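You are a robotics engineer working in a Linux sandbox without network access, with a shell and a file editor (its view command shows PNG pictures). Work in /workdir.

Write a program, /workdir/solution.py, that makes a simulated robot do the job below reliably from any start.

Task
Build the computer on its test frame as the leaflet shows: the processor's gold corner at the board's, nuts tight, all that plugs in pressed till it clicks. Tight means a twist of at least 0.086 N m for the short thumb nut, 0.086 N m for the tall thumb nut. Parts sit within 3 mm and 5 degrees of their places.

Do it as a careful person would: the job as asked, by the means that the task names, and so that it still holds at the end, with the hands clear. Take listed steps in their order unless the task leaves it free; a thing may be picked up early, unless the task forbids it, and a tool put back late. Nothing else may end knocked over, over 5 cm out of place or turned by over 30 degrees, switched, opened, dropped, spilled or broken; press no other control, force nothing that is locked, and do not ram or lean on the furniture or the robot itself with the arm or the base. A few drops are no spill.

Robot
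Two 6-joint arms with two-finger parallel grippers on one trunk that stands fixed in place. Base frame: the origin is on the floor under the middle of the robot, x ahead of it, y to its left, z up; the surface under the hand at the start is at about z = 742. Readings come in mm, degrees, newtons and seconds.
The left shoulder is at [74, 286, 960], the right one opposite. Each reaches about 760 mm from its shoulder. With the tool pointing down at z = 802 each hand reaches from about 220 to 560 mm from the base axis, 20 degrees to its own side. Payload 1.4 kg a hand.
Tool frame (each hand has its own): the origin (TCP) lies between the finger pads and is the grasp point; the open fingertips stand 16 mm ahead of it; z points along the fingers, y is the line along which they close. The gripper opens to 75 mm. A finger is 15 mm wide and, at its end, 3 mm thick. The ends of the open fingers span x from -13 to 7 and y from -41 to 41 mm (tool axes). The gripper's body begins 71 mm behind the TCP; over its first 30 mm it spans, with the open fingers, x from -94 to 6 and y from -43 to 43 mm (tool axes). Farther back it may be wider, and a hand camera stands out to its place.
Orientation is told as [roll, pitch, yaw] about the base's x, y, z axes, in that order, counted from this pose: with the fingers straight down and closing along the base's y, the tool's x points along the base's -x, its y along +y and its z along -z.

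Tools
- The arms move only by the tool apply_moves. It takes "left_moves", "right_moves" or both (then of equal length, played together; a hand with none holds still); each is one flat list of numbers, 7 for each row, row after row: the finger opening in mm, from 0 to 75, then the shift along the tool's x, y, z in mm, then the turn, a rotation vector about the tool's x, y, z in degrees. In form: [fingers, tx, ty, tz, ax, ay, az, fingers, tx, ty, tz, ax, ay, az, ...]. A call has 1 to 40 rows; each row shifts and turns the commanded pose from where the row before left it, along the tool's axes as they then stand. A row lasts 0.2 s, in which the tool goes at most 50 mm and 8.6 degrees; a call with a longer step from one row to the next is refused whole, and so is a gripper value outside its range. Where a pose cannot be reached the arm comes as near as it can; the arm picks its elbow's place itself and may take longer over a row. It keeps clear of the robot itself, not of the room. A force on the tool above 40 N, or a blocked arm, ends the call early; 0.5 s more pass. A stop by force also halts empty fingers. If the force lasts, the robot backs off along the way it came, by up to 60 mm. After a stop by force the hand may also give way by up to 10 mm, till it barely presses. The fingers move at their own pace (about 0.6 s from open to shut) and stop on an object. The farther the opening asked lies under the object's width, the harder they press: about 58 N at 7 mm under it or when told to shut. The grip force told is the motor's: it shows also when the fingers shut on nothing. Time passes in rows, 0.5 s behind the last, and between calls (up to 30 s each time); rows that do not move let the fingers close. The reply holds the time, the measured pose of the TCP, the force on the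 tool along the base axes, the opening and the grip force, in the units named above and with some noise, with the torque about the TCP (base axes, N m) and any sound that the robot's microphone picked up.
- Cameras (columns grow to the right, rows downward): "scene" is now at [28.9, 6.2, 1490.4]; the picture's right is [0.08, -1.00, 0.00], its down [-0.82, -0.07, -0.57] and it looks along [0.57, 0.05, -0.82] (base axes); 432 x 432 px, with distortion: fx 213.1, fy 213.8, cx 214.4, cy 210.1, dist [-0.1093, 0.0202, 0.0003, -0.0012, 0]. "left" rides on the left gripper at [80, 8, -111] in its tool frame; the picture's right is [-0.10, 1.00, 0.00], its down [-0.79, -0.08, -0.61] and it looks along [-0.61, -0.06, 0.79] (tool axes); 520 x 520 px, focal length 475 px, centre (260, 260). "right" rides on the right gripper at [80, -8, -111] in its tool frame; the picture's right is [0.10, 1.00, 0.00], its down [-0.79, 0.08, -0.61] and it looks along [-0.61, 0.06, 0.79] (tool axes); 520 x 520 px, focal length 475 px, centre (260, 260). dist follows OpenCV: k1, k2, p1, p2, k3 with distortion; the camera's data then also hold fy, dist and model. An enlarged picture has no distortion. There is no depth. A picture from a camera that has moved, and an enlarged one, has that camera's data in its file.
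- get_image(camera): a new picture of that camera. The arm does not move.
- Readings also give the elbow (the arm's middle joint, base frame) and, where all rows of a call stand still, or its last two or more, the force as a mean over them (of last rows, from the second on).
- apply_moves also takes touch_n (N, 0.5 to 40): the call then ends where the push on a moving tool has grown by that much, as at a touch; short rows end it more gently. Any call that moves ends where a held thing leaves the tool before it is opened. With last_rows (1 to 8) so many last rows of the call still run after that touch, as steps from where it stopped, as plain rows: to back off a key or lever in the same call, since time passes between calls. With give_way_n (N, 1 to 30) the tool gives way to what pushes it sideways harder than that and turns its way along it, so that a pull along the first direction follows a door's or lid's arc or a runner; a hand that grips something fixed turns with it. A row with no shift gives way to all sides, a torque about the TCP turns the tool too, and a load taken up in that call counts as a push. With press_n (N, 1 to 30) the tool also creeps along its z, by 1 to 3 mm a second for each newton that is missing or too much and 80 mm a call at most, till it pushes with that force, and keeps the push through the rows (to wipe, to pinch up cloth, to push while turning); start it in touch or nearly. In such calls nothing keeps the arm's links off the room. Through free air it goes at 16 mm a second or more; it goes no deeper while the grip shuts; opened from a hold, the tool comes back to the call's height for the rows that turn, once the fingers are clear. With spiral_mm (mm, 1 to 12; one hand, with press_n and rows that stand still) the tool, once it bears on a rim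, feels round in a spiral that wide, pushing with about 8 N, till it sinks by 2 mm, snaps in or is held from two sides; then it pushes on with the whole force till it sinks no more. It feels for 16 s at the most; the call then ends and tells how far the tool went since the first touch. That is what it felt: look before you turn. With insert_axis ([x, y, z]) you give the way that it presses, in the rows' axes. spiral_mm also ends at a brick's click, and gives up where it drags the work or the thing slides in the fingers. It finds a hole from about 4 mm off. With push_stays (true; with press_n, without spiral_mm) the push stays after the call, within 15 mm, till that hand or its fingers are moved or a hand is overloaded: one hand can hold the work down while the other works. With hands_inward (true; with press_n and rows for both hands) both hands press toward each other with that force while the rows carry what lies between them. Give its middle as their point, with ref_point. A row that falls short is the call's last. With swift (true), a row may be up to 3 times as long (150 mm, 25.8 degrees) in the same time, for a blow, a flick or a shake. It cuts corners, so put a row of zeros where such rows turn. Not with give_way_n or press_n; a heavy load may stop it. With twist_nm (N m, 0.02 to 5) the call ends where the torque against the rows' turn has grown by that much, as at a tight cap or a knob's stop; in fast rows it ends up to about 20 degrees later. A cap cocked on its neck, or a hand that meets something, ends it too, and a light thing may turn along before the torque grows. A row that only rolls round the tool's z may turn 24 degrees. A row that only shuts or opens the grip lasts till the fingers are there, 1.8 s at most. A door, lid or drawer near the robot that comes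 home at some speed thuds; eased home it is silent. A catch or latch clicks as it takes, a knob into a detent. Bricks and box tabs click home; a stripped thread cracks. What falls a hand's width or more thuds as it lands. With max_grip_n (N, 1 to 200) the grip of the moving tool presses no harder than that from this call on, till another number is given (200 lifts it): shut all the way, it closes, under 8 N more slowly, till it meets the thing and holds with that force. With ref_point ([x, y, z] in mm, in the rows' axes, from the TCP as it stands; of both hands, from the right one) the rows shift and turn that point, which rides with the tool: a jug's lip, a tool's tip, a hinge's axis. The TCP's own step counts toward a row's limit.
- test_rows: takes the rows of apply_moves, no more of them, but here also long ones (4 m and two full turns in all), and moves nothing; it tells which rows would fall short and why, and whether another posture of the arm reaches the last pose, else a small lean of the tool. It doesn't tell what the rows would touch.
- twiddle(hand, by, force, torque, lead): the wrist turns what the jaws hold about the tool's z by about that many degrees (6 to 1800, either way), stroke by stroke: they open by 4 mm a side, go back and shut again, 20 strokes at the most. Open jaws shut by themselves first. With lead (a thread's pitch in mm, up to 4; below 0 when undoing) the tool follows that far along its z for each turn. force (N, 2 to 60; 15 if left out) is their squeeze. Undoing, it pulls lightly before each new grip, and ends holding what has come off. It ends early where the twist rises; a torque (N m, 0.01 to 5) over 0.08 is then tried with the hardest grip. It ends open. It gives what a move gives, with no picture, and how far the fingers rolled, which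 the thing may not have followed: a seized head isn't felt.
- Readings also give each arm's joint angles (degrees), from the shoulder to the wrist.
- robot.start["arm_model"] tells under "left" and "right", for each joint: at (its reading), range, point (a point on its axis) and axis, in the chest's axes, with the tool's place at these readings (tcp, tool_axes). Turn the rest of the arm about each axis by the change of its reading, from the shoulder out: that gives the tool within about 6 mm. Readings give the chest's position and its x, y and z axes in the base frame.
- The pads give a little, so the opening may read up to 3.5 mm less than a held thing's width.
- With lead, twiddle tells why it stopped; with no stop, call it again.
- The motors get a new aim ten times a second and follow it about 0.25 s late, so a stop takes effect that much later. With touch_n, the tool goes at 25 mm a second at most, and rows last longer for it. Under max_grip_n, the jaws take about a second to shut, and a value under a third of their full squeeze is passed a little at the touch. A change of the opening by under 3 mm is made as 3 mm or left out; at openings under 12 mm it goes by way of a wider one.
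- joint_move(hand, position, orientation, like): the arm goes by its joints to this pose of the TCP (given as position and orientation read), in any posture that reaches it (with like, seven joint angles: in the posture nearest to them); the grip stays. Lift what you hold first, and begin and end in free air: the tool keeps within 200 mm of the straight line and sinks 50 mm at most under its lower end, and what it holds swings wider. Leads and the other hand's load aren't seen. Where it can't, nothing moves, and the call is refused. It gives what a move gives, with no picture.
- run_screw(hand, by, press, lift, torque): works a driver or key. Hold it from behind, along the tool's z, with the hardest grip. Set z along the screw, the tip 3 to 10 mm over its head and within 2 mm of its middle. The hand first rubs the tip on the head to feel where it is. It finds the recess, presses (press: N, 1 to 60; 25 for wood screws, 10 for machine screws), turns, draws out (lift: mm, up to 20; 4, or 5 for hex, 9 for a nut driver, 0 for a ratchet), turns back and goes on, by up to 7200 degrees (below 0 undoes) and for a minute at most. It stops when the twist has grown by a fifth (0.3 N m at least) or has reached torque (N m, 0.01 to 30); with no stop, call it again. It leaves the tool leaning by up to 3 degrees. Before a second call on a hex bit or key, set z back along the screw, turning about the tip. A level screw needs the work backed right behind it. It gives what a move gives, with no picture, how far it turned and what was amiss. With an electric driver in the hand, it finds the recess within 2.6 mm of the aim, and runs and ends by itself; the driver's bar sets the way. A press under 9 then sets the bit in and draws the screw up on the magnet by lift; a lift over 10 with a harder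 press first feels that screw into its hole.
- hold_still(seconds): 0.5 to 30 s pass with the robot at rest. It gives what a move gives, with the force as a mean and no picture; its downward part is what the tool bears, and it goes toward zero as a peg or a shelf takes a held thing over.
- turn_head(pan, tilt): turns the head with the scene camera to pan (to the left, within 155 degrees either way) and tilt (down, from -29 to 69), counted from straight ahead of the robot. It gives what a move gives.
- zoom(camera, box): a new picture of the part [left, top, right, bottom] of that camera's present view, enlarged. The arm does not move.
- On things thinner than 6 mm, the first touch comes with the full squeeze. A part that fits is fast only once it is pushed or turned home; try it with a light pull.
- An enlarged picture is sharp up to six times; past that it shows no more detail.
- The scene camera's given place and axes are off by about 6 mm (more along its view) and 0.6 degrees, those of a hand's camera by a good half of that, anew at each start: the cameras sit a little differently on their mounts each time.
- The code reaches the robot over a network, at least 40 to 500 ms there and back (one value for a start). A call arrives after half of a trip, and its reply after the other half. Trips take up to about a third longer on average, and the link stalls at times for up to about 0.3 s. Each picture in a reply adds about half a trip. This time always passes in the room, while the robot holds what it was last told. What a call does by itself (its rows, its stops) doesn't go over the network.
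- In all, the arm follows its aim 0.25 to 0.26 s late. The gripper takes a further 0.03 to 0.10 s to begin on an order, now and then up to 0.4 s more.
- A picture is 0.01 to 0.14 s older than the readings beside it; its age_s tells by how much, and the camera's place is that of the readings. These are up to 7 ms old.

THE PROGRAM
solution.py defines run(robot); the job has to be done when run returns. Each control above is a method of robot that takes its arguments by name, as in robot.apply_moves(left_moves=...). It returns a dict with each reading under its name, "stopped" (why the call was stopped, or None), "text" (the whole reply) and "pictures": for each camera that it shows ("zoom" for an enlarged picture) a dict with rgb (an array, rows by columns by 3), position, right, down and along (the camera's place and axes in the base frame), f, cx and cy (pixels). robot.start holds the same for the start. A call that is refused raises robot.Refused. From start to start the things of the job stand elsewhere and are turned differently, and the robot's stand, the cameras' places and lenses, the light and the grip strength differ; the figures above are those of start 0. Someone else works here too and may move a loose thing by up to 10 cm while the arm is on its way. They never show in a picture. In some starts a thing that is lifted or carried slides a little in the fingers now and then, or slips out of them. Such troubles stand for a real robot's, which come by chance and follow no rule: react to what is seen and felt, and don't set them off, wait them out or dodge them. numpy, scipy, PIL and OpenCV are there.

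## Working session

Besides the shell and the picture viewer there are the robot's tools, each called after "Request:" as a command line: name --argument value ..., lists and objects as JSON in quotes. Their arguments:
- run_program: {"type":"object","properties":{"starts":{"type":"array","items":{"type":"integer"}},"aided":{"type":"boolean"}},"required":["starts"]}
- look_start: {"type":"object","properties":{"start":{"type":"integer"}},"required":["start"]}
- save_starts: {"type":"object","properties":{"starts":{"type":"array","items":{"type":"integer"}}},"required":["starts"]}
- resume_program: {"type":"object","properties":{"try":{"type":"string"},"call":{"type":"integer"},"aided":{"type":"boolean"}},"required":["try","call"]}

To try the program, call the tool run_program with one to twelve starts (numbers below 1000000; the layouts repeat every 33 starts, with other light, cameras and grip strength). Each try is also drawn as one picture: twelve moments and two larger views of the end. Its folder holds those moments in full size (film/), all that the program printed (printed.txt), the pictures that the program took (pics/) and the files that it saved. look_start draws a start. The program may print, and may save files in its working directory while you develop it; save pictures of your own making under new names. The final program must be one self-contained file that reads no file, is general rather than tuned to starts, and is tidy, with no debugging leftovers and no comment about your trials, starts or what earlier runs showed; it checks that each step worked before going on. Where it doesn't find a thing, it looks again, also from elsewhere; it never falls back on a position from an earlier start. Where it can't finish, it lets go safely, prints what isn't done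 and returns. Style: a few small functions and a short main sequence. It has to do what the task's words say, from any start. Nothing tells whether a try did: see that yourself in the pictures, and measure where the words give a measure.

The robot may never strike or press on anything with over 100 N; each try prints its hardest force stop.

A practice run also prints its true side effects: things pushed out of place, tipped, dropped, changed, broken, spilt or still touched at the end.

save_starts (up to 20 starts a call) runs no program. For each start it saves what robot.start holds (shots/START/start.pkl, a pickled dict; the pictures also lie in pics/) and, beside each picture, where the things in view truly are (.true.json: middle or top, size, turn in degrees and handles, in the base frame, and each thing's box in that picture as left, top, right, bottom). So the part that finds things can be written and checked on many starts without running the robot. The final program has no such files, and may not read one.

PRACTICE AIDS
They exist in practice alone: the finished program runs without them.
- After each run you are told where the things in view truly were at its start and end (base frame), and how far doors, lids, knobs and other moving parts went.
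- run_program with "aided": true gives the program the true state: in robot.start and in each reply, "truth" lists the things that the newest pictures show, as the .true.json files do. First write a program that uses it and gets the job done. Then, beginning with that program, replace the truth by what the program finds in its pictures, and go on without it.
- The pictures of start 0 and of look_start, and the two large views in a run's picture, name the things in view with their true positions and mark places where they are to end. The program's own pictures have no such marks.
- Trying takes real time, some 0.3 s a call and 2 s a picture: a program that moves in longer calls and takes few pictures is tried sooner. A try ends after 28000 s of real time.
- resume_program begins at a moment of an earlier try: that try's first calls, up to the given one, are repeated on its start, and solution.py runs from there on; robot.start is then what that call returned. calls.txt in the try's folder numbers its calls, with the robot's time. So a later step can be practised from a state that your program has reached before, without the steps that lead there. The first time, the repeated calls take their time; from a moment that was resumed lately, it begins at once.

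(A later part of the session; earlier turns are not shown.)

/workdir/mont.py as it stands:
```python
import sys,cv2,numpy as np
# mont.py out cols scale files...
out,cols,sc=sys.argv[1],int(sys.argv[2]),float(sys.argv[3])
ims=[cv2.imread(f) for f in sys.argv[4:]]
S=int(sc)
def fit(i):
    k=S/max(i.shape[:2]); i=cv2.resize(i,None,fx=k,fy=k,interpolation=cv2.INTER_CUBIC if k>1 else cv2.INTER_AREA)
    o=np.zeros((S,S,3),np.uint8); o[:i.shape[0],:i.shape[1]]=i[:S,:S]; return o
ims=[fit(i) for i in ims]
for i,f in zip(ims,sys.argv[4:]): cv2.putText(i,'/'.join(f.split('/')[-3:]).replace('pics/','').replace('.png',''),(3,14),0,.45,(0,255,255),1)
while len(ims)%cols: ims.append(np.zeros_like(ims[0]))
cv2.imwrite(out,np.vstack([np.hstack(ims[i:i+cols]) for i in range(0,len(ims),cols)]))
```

View /tmp/m.png

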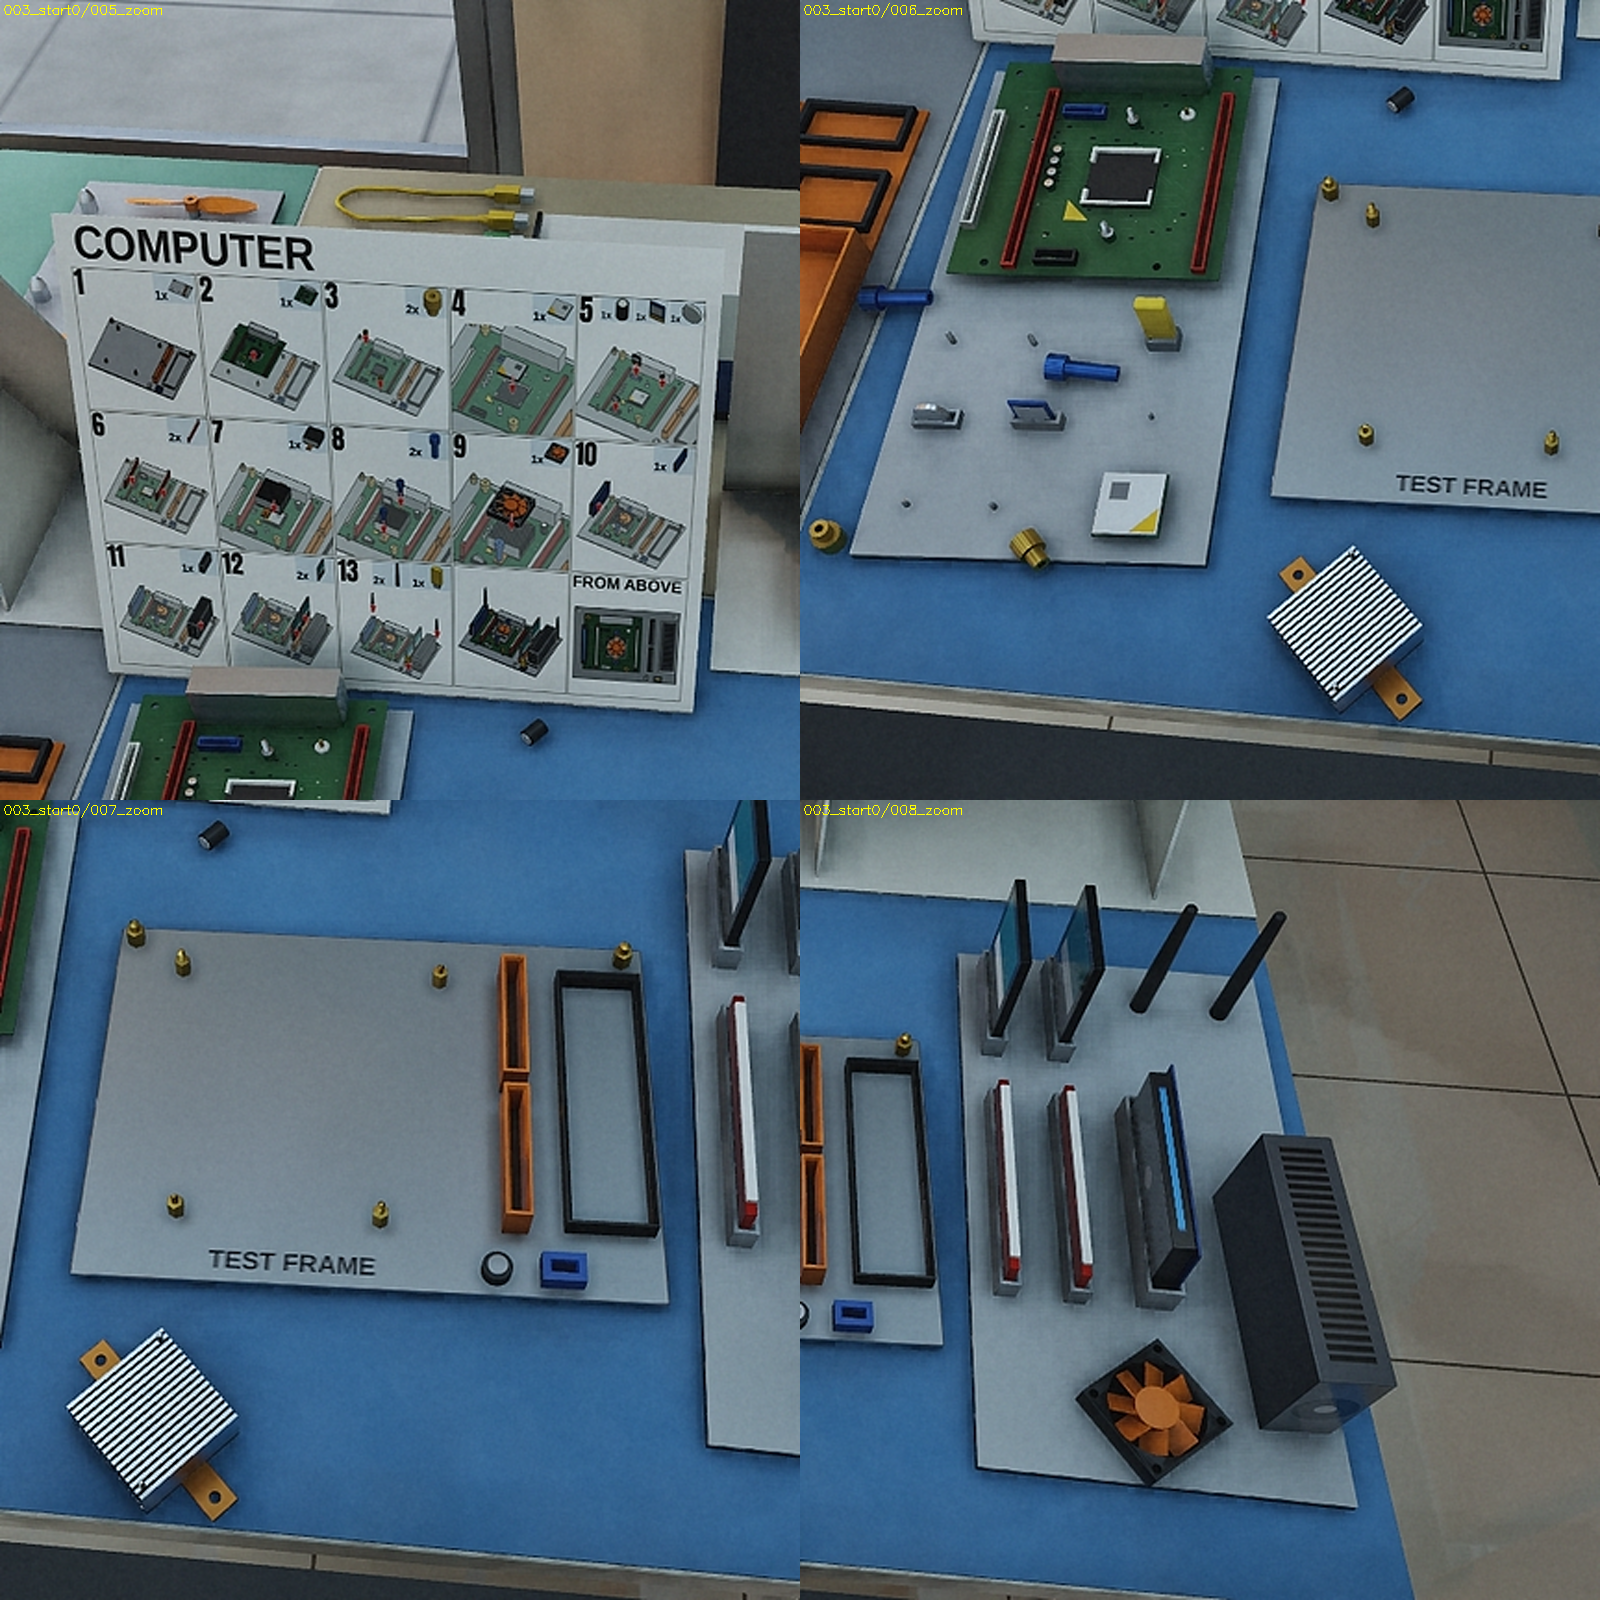

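```bash
cd /workdir; cat > solution.py <<'E'
import numpy as np, cv2
from scipy.spatial.transform import Rotation as Rot
R0=np.diag([-1.,1,-1])
def rot(rpy): return Rot.from_euler('xyz',rpy,degrees=True).as_matrix()@R0
def rows(p,R,p1,R1,g):
    n=int(max(1,np.ceil(np.linalg.norm(p1-p)/40),np.ceil(np.degrees(Rot.from_matrix(R.T@R1).magnitude())/8)))
    rv=Rot.from_matrix(R.T@R1).as_rotvec()/n
    out=[]
    for i in range(n):
        out+= [g,*(R.T@(p1-p)/n),*np.degrees(rv)]
        R=R@Rot.from_rotvec(rv).as_matrix()
    return [float(x) for x in out]
def proj(c,P):
    d=np.array(P)-c['position']; z=d@c['along']
    return np.array([c['cx']+c['f']*(d@c['right'])/z,c['cy']+c['f']*(d@c['down'])/z])
def run(robot):
    s=robot.start
    r=robot.apply_moves(right_moves=rows(np.array(s['right_position']),rot(s['right_orientation']),np.array([200,-520,1000.]),rot([0,0,-30]),75))
    r=robot.apply_moves(left_moves=rows(np.array(s['left_position']),rot(s['left_orientation']),np.array([520,200,930.]),rot([0,-35,0]),75))
    print(r['text'])
    r=robot.get_image(camera='left')
    for y in (0,130,260):
      for x in (60,190,320):
        robot.zoom(camera='left',box=[x,y,x+150,y+150])
E
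```

```text
(no output)
```

Request:
run_program --starts '[0]' --aided true

```text
start 0: the program ran to its end; ended at 6 s after 12 calls; force stops 0; side effects: none; picture: runs/004_start0/film.png
truly, at the start (base frame, mm): test frame middle [434.0, 8.0, 758.0], turned -88.0 degrees; main board middle [531.0, 303.0, 779.0], turned -87.0 degrees; processor middle [304.0, 235.0, 758.0], turned 3.0 degrees; finned cooler middle [246.0, 104.0, 759.0], turned -43.0 degrees; power supply middle [370.0, -347.0, 788.0], turned -89.0 degrees; tall thumb nut middle [427.0, 414.0, 752.0], turned 89.0 degrees; memory module middle [434.0, -189.0, 766.0], turned -91.0 degrees; solid state drive middle [579.0, -192.0, 798.0], turned -91.0 degrees; aerial middle [592.0, -298.0, 802.0], turned -91.0 degrees; tall thumb nut middle [386.0, 284.0, 754.0], turned -167.0 degrees; memory module middle [433.0, -231.0, 766.0], turned -91.0 degrees; solid state drive middle [578.0, -237.0, 798.0], turned -91.0 degrees; aerial middle [591.0, -353.0, 802.0], turned -91.0 degrees; graphics card middle [432.0, -278.0, 782.0], turned -91.0 degrees; cooler fan middle [298.0, -266.0, 755.0], turned -143.0 degrees; beeper middle [614.0, 121.0, 748.0], turned -38.0 degrees
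truly, at the end (base frame, mm): test frame middle [434.0, 8.0, 758.0], turned -88.0 degrees; main board middle [531.0, 303.0, 779.0], turned -87.0 degrees; processor middle [304.0, 235.0, 758.0], turned 3.0 degrees; finned cooler middle [246.0, 104.0, 759.0], turned -43.0 degrees; power supply middle [370.0, -347.0, 788.0], turned -89.0 degrees; tall thumb nut middle [427.0, 414.0, 752.0], turned 89.0 degrees; memory module middle [434.0, -189.0, 766.0], turned -91.0 degrees; solid state drive middle [579.0, -192.0, 798.0], turned -91.0 degrees; aerial middle [592.0, -298.0, 802.0], turned -91.0 degrees; tall thumb nut middle [386.0, 284.0, 754.0], turned -167.0 degrees; memory module middle [433.0, -231.0, 766.0], turned -91.0 degrees; solid state drive middle [578.0, -237.0, 798.0], turned -91.0 degrees; aerial middle [591.0, -353.0, 802.0], turned -91.0 degrees; graphics card middle [432.0, -278.0, 782.0], turned -91.0 degrees; cooler fan middle [298.0, -266.0, 755.0], turned -143.0 degrees; beeper middle [614.0, 121.0, 748.0], turned -38.0 degrees
time_s: 4.4
left_position: [520.3, 198.8, 933.9]
left_orientation: [-0.2, -35.5, 0.5]
left_contact_force: [-6.2, 1.2, -0.1]
left_wrist_torque: [0.06, 0.09, 0.15]
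left_finger_gap: 74.9
left_grip_force: 0.1
left_joint angles: [14.2, 22.8, 0.0, 91.8, 30.7, 98.2, 12.0]
left_elbow: [179.1, 270.0, 1202.9]
right_position: [198.1, -519.4, 999.6]
right_orientation: [-0.2, -0.1, -30.0]
right_contact_force: [-1.5, 1.7, -1.3]
right_wrist_torque: [-0.08, 0.0, 0.03]
right_finger_gap: 74.9
right_grip_force: 0.0
right_joint angles: [-53.8, 5.7, 0.0, 94.1, 79.9, 90.1, -23.8]
right_elbow: [87.0, -337.0, 1222.9]
left joints allow a turn about the tool's z of: [130.0, -110.0]
chest position: [0.0, -0.1, 960.0]
chest axes: [[1.0, 0.0, 0.0], [0.0, 1.0, 0.0], [0.0, 0.0, 1.0]]
head pan, tilt: [4.7, 55.3]
```

```bash
cd /workdir; ls runs/004_start0/pics/*.png; python3 mont.py /tmp/m.png 2 700 $(ls runs/004_start0/pics/*left*.png | tail -1) runs/004_start0/film/11*
```

```text
runs/004_start0/pics/000_left.png
runs/004_start0/pics/000_right.png
runs/004_start0/pics/000_scene.png
runs/004_start0/pics/003_left.png
runs/004_start0/pics/004_zoom.png
runs/004_start0/pics/005_zoom.png
runs/004_start0/pics/006_zoom.png
runs/004_start0/pics/007_zoom.png
runs/004_start0/pics/009_zoom.png
runs/004_start0/pics/010_zoom.png
runs/004_start0/pics/011_zoom.png
runs/004_start0/pics/012_zoom.png
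runs/004_start0/pics/013_zoom.png
```

View /tmp/m.png

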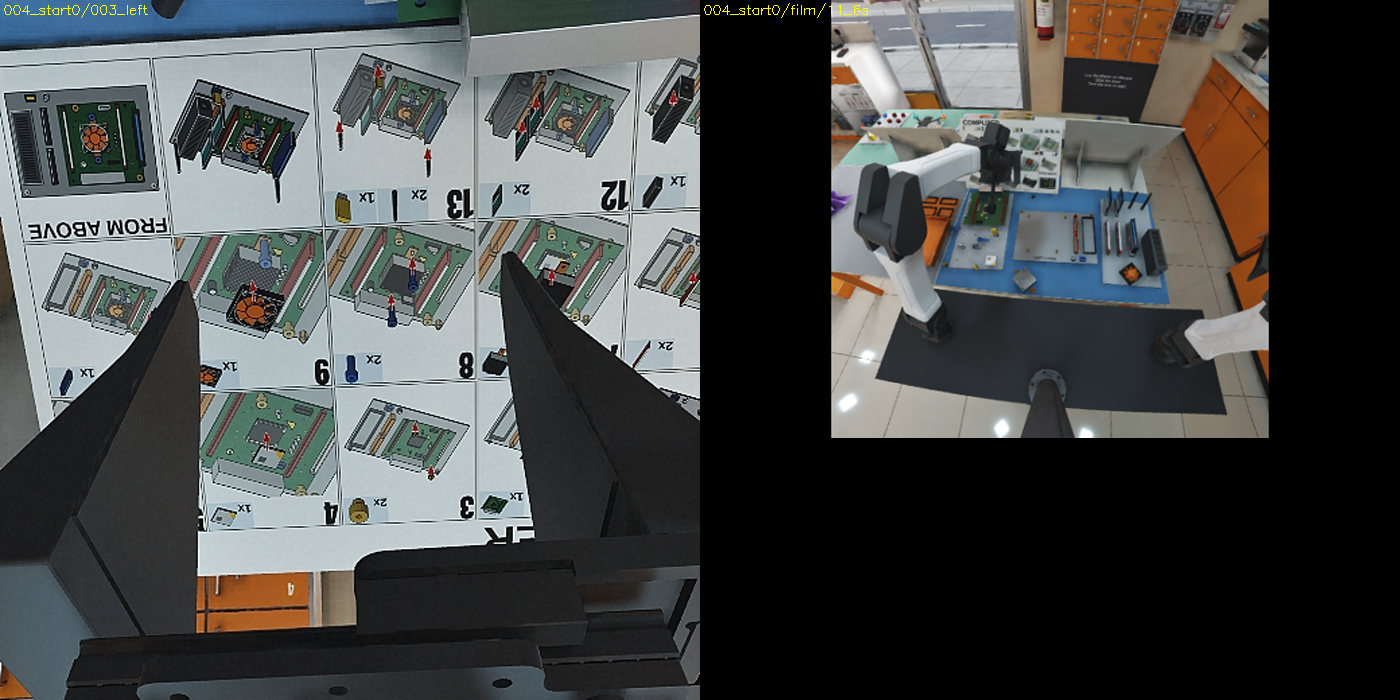

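View /workdir/runs/004_start0/film.png

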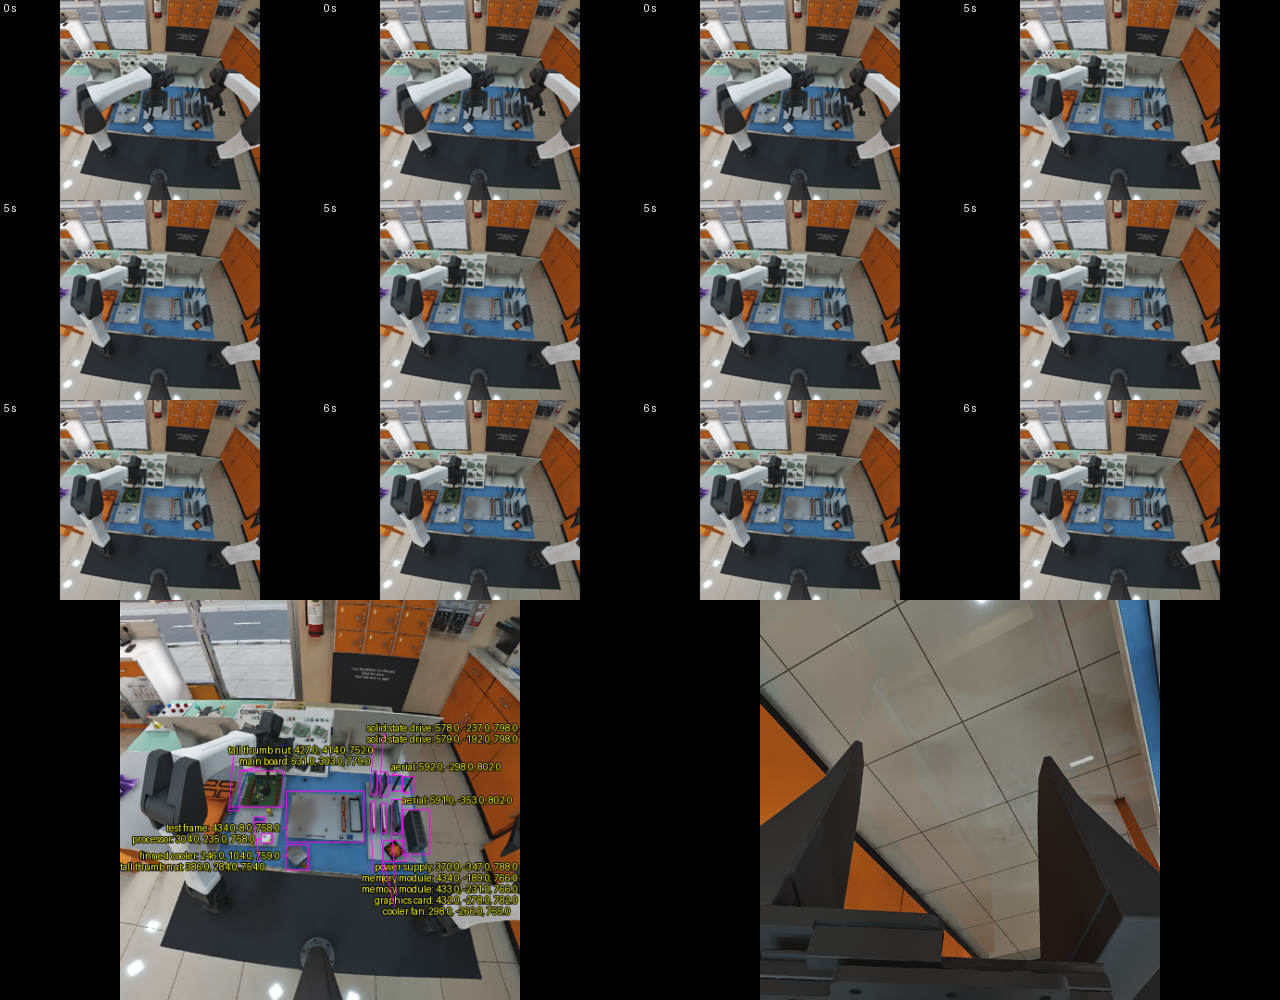

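```bash
cd /workdir; cat > solution.py <<'E'
import numpy as np, cv2
from scipy.spatial.transform import Rotation as Rot
R0=np.diag([-1.,1,-1])
def rot(rpy): return Rot.from_euler('xyz',rpy,degrees=True).as_matrix()@R0
def rows(p,R,p1,R1,g):
    n=int(max(1,np.ceil(np.linalg.norm(p1-p)/40),np.ceil(np.degrees(Rot.from_matrix(R.T@R1).magnitude())/8)))
    rv=Rot.from_matrix(R.T@R1).as_rotvec()/n
    out=[]
    for i in range(n):
        out+= [g,*(R.T@(p1-p)/n),*np.degrees(rv)]
        R=R@Rot.from_rotvec(rv).as_matrix()
    return [float(x) for x in out]
def run(robot):
    s=robot.start
    r=robot.apply_moves(right_moves=rows(np.array(s['right_position']),rot(s['right_orientation']),np.array([200,-520,1000.]),rot([0,0,-30]),75))
    p,R=np.array(s['left_position']),rot(s['left_orientation'])
    for z in (1000,):
      for y in (140,330):
        p1,R1=np.array([520,y,z]),rot([0,-35,0])
        r=robot.apply_moves(left_moves=rows(p,R,p1,R1,75)); p,R=p1,R1
        r=robot.get_image(camera='left')
        for yy in (0,100,200):
          for x in (40,150,260,370):
            robot.zoom(camera='left',box=[x,yy,x+130,yy+130])
E
```

```text
(no output)
```

Request:
run_program --starts '[0]'

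```text
start 0: the program ran to its end; ended at 10 s after 29 calls; force stops 0; side effects: none; picture: runs/005_start0/film.png
truly, at the start (base frame, mm): test frame middle [434.0, 8.0, 758.0], turned -88.0 degrees; main board middle [531.0, 303.0, 779.0], turned -87.0 degrees; processor middle [304.0, 235.0, 758.0], turned 3.0 degrees; finned cooler middle [246.0, 104.0, 759.0], turned -43.0 degrees; power supply middle [370.0, -347.0, 788.0], turned -89.0 degrees; tall thumb nut middle [427.0, 414.0, 752.0], turned 89.0 degrees; memory module middle [434.0, -189.0, 766.0], turned -91.0 degrees; solid state drive middle [579.0, -192.0, 798.0], turned -91.0 degrees; aerial middle [592.0, -298.0, 802.0], turned -91.0 degrees; tall thumb nut middle [386.0, 284.0, 754.0], turned -167.0 degrees; memory module middle [433.0, -231.0, 766.0], turned -91.0 degrees; solid state drive middle [578.0, -237.0, 798.0], turned -91.0 degrees; aerial middle [591.0, -353.0, 802.0], turned -91.0 degrees; graphics card middle [432.0, -278.0, 782.0], turned -91.0 degrees; cooler fan middle [298.0, -266.0, 755.0], turned -143.0 degrees; beeper middle [614.0, 121.0, 748.0], turned -38.0 degrees
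truly, at the end (base frame, mm): test frame middle [434.0, 8.0, 758.0], turned -88.0 degrees; main board middle [531.0, 303.0, 779.0], turned -87.0 degrees; processor middle [304.0, 235.0, 758.0], turned 3.0 degrees; finned cooler middle [246.0, 104.0, 759.0], turned -43.0 degrees; power supply middle [370.0, -347.0, 788.0], turned -89.0 degrees; tall thumb nut middle [427.0, 414.0, 752.0], turned 89.0 degrees; memory module middle [434.0, -189.0, 766.0], turned -91.0 degrees; solid state drive middle [579.0, -192.0, 798.0], turned -91.0 degrees; aerial middle [592.0, -298.0, 802.0], turned -91.0 degrees; tall thumb nut middle [386.0, 284.0, 754.0], turned -167.0 degrees; memory module middle [433.0, -231.0, 766.0], turned -91.0 degrees; solid state drive middle [578.0, -237.0, 798.0], turned -91.0 degrees; aerial middle [591.0, -353.0, 802.0], turned -91.0 degrees; graphics card middle [432.0, -278.0, 782.0], turned -91.0 degrees; cooler fan middle [298.0, -266.0, 755.0], turned -143.0 degrees; boot stick middle [412.0, 241.0, 773.0], turned -87.0 degrees
```

```bash
cd /workdir; python3 - <<'E'
import cv2,json,glob,numpy as np
fs=sorted(glob.glob('runs/005_start0/pics/*zoom.png'))
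print(len(fs))
for k in range(2):
    can=np.zeros((330*4,520*4,3),np.uint8)
    for f in fs[12*k:12*k+12]:
        j=json.load(open(f[:-3]+'json')); im=cv2.imread(f)
        s=474.7*4/j['f']
        M=np.array([[s,0,260*4-j['cx']*s],[0,s,260*4-j['cy']*s]])
        w=cv2.warpAffine(im,M,can.shape[1::-1],flags=cv2.INTER_CUBIC); m=cv2.warpAffine(np.ones(im.shape[:2],np.uint8),M,can.shape[1::-1],flags=0)
        m=cv2.erode(m,np.ones((5,5)))>0
        can[m]=w[m]
    cv2.imwrite(f'/tmp/leaf{k}.png',can[::-1,::-1])
E
```

```text
24
```

View /tmp/leaf0.png

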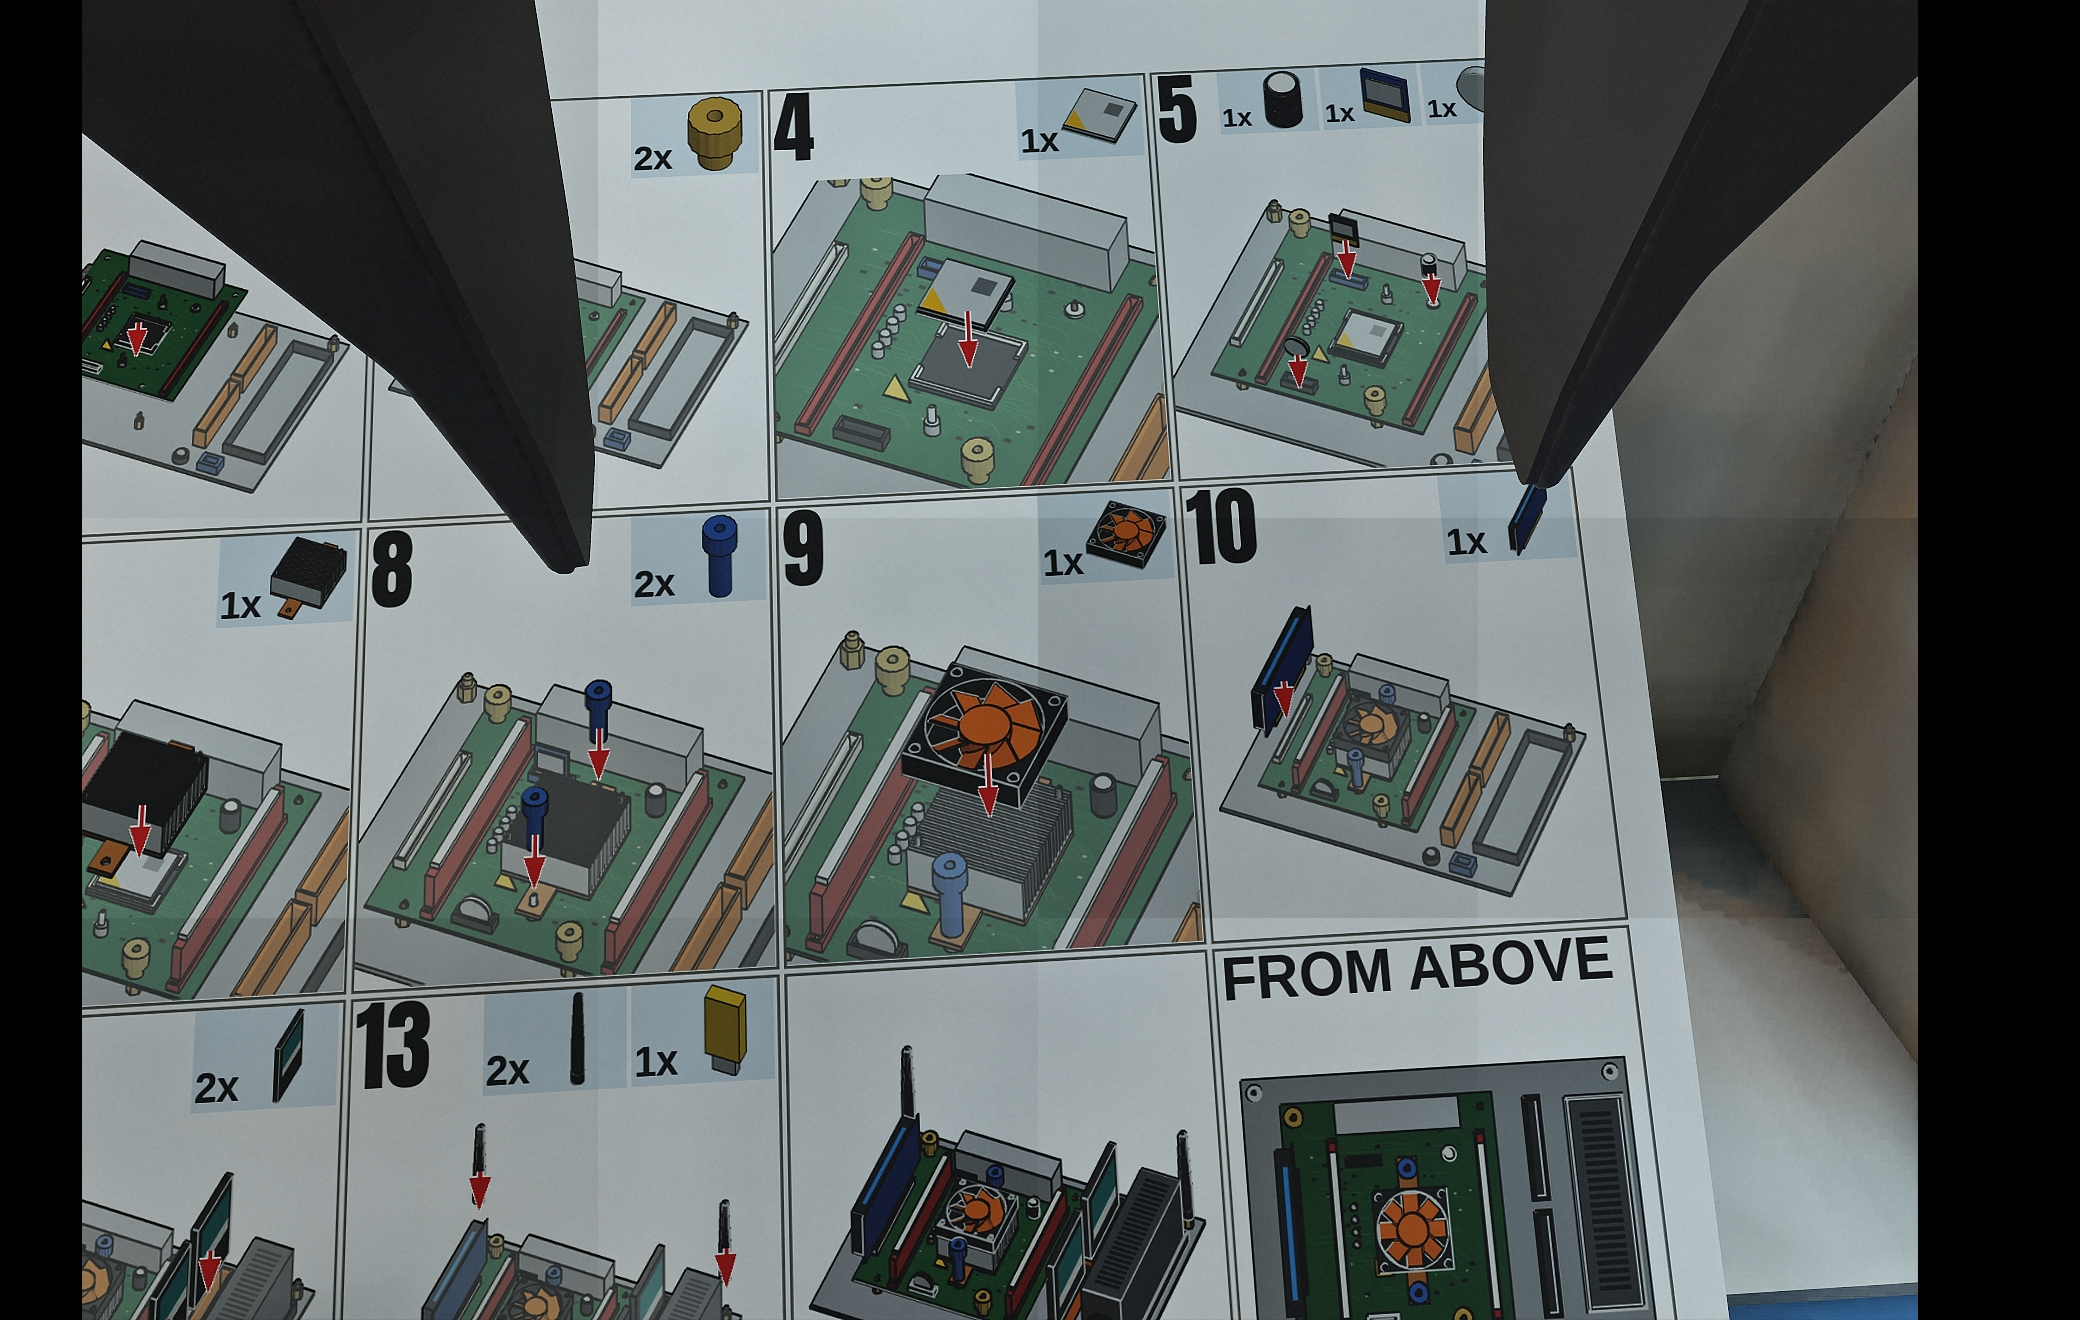

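View /tmp/leaf1.png

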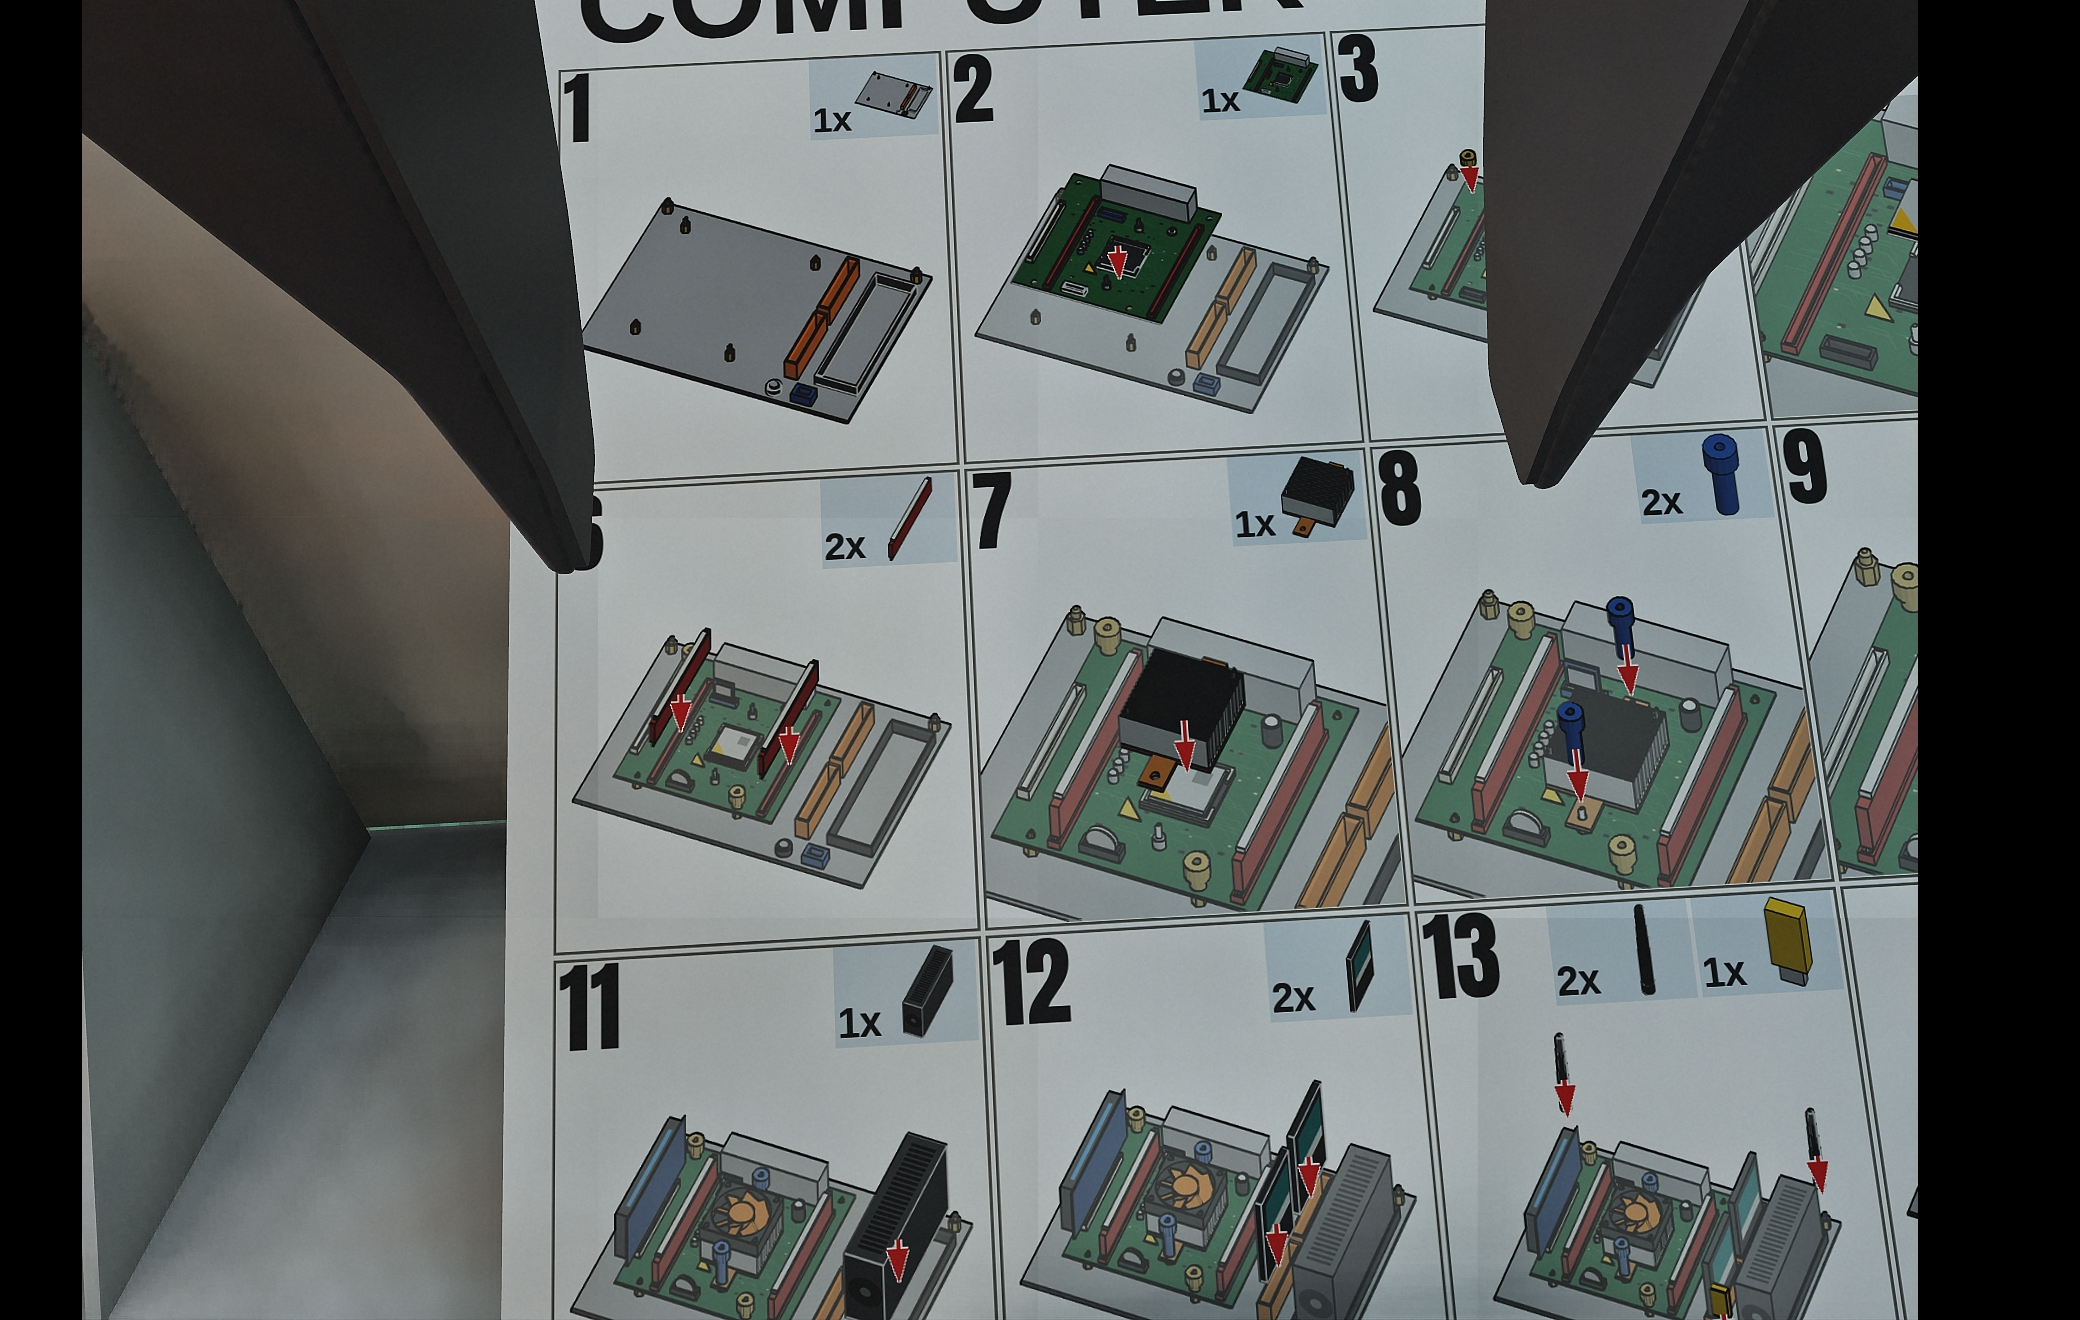

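```bash
cd /workdir; cat > solution.py <<'E'
import numpy as np, cv2, json, pickle
from scipy.spatial.transform import Rotation as Rot
R0=np.diag([-1.,1,-1])
def rot(rpy): return Rot.from_euler('xyz',rpy,degrees=True).as_matrix()@R0
def rows(p,R,p1,R1,g,n=14):
    rv=Rot.from_matrix(R.T@R1).as_rotvec()/n
    out=[]
    for i in range(n):
        out+= [g,*(R.T@(p1-p)/n),*np.degrees(rv)]
        R=R@Rot.from_rotvec(rv).as_matrix()
    return [float(x) for x in out]
def run(robot):
    s=robot.start
    r=robot.apply_moves(left_moves=rows(np.array(s['left_position']),rot(s['left_orientation']),np.array([100,600,1000.]),rot([0,0,60]),75),
        right_moves=rows(np.array(s['right_position']),rot(s['right_orientation']),np.array([100,-600,1000.]),rot([0,0,-60]),75))
    robot.turn_head(pan=0,tilt=60)
    out=[robot.get_image(camera='scene')]
    for y in (150,230):
      for x in (66,141,216,291):
        out.append(robot.zoom(camera='scene',box=[x,y,x+85,y+85]))
    pickle.dump(out,open('survey.pkl','wb'))
E
```

```text
(no output)
```

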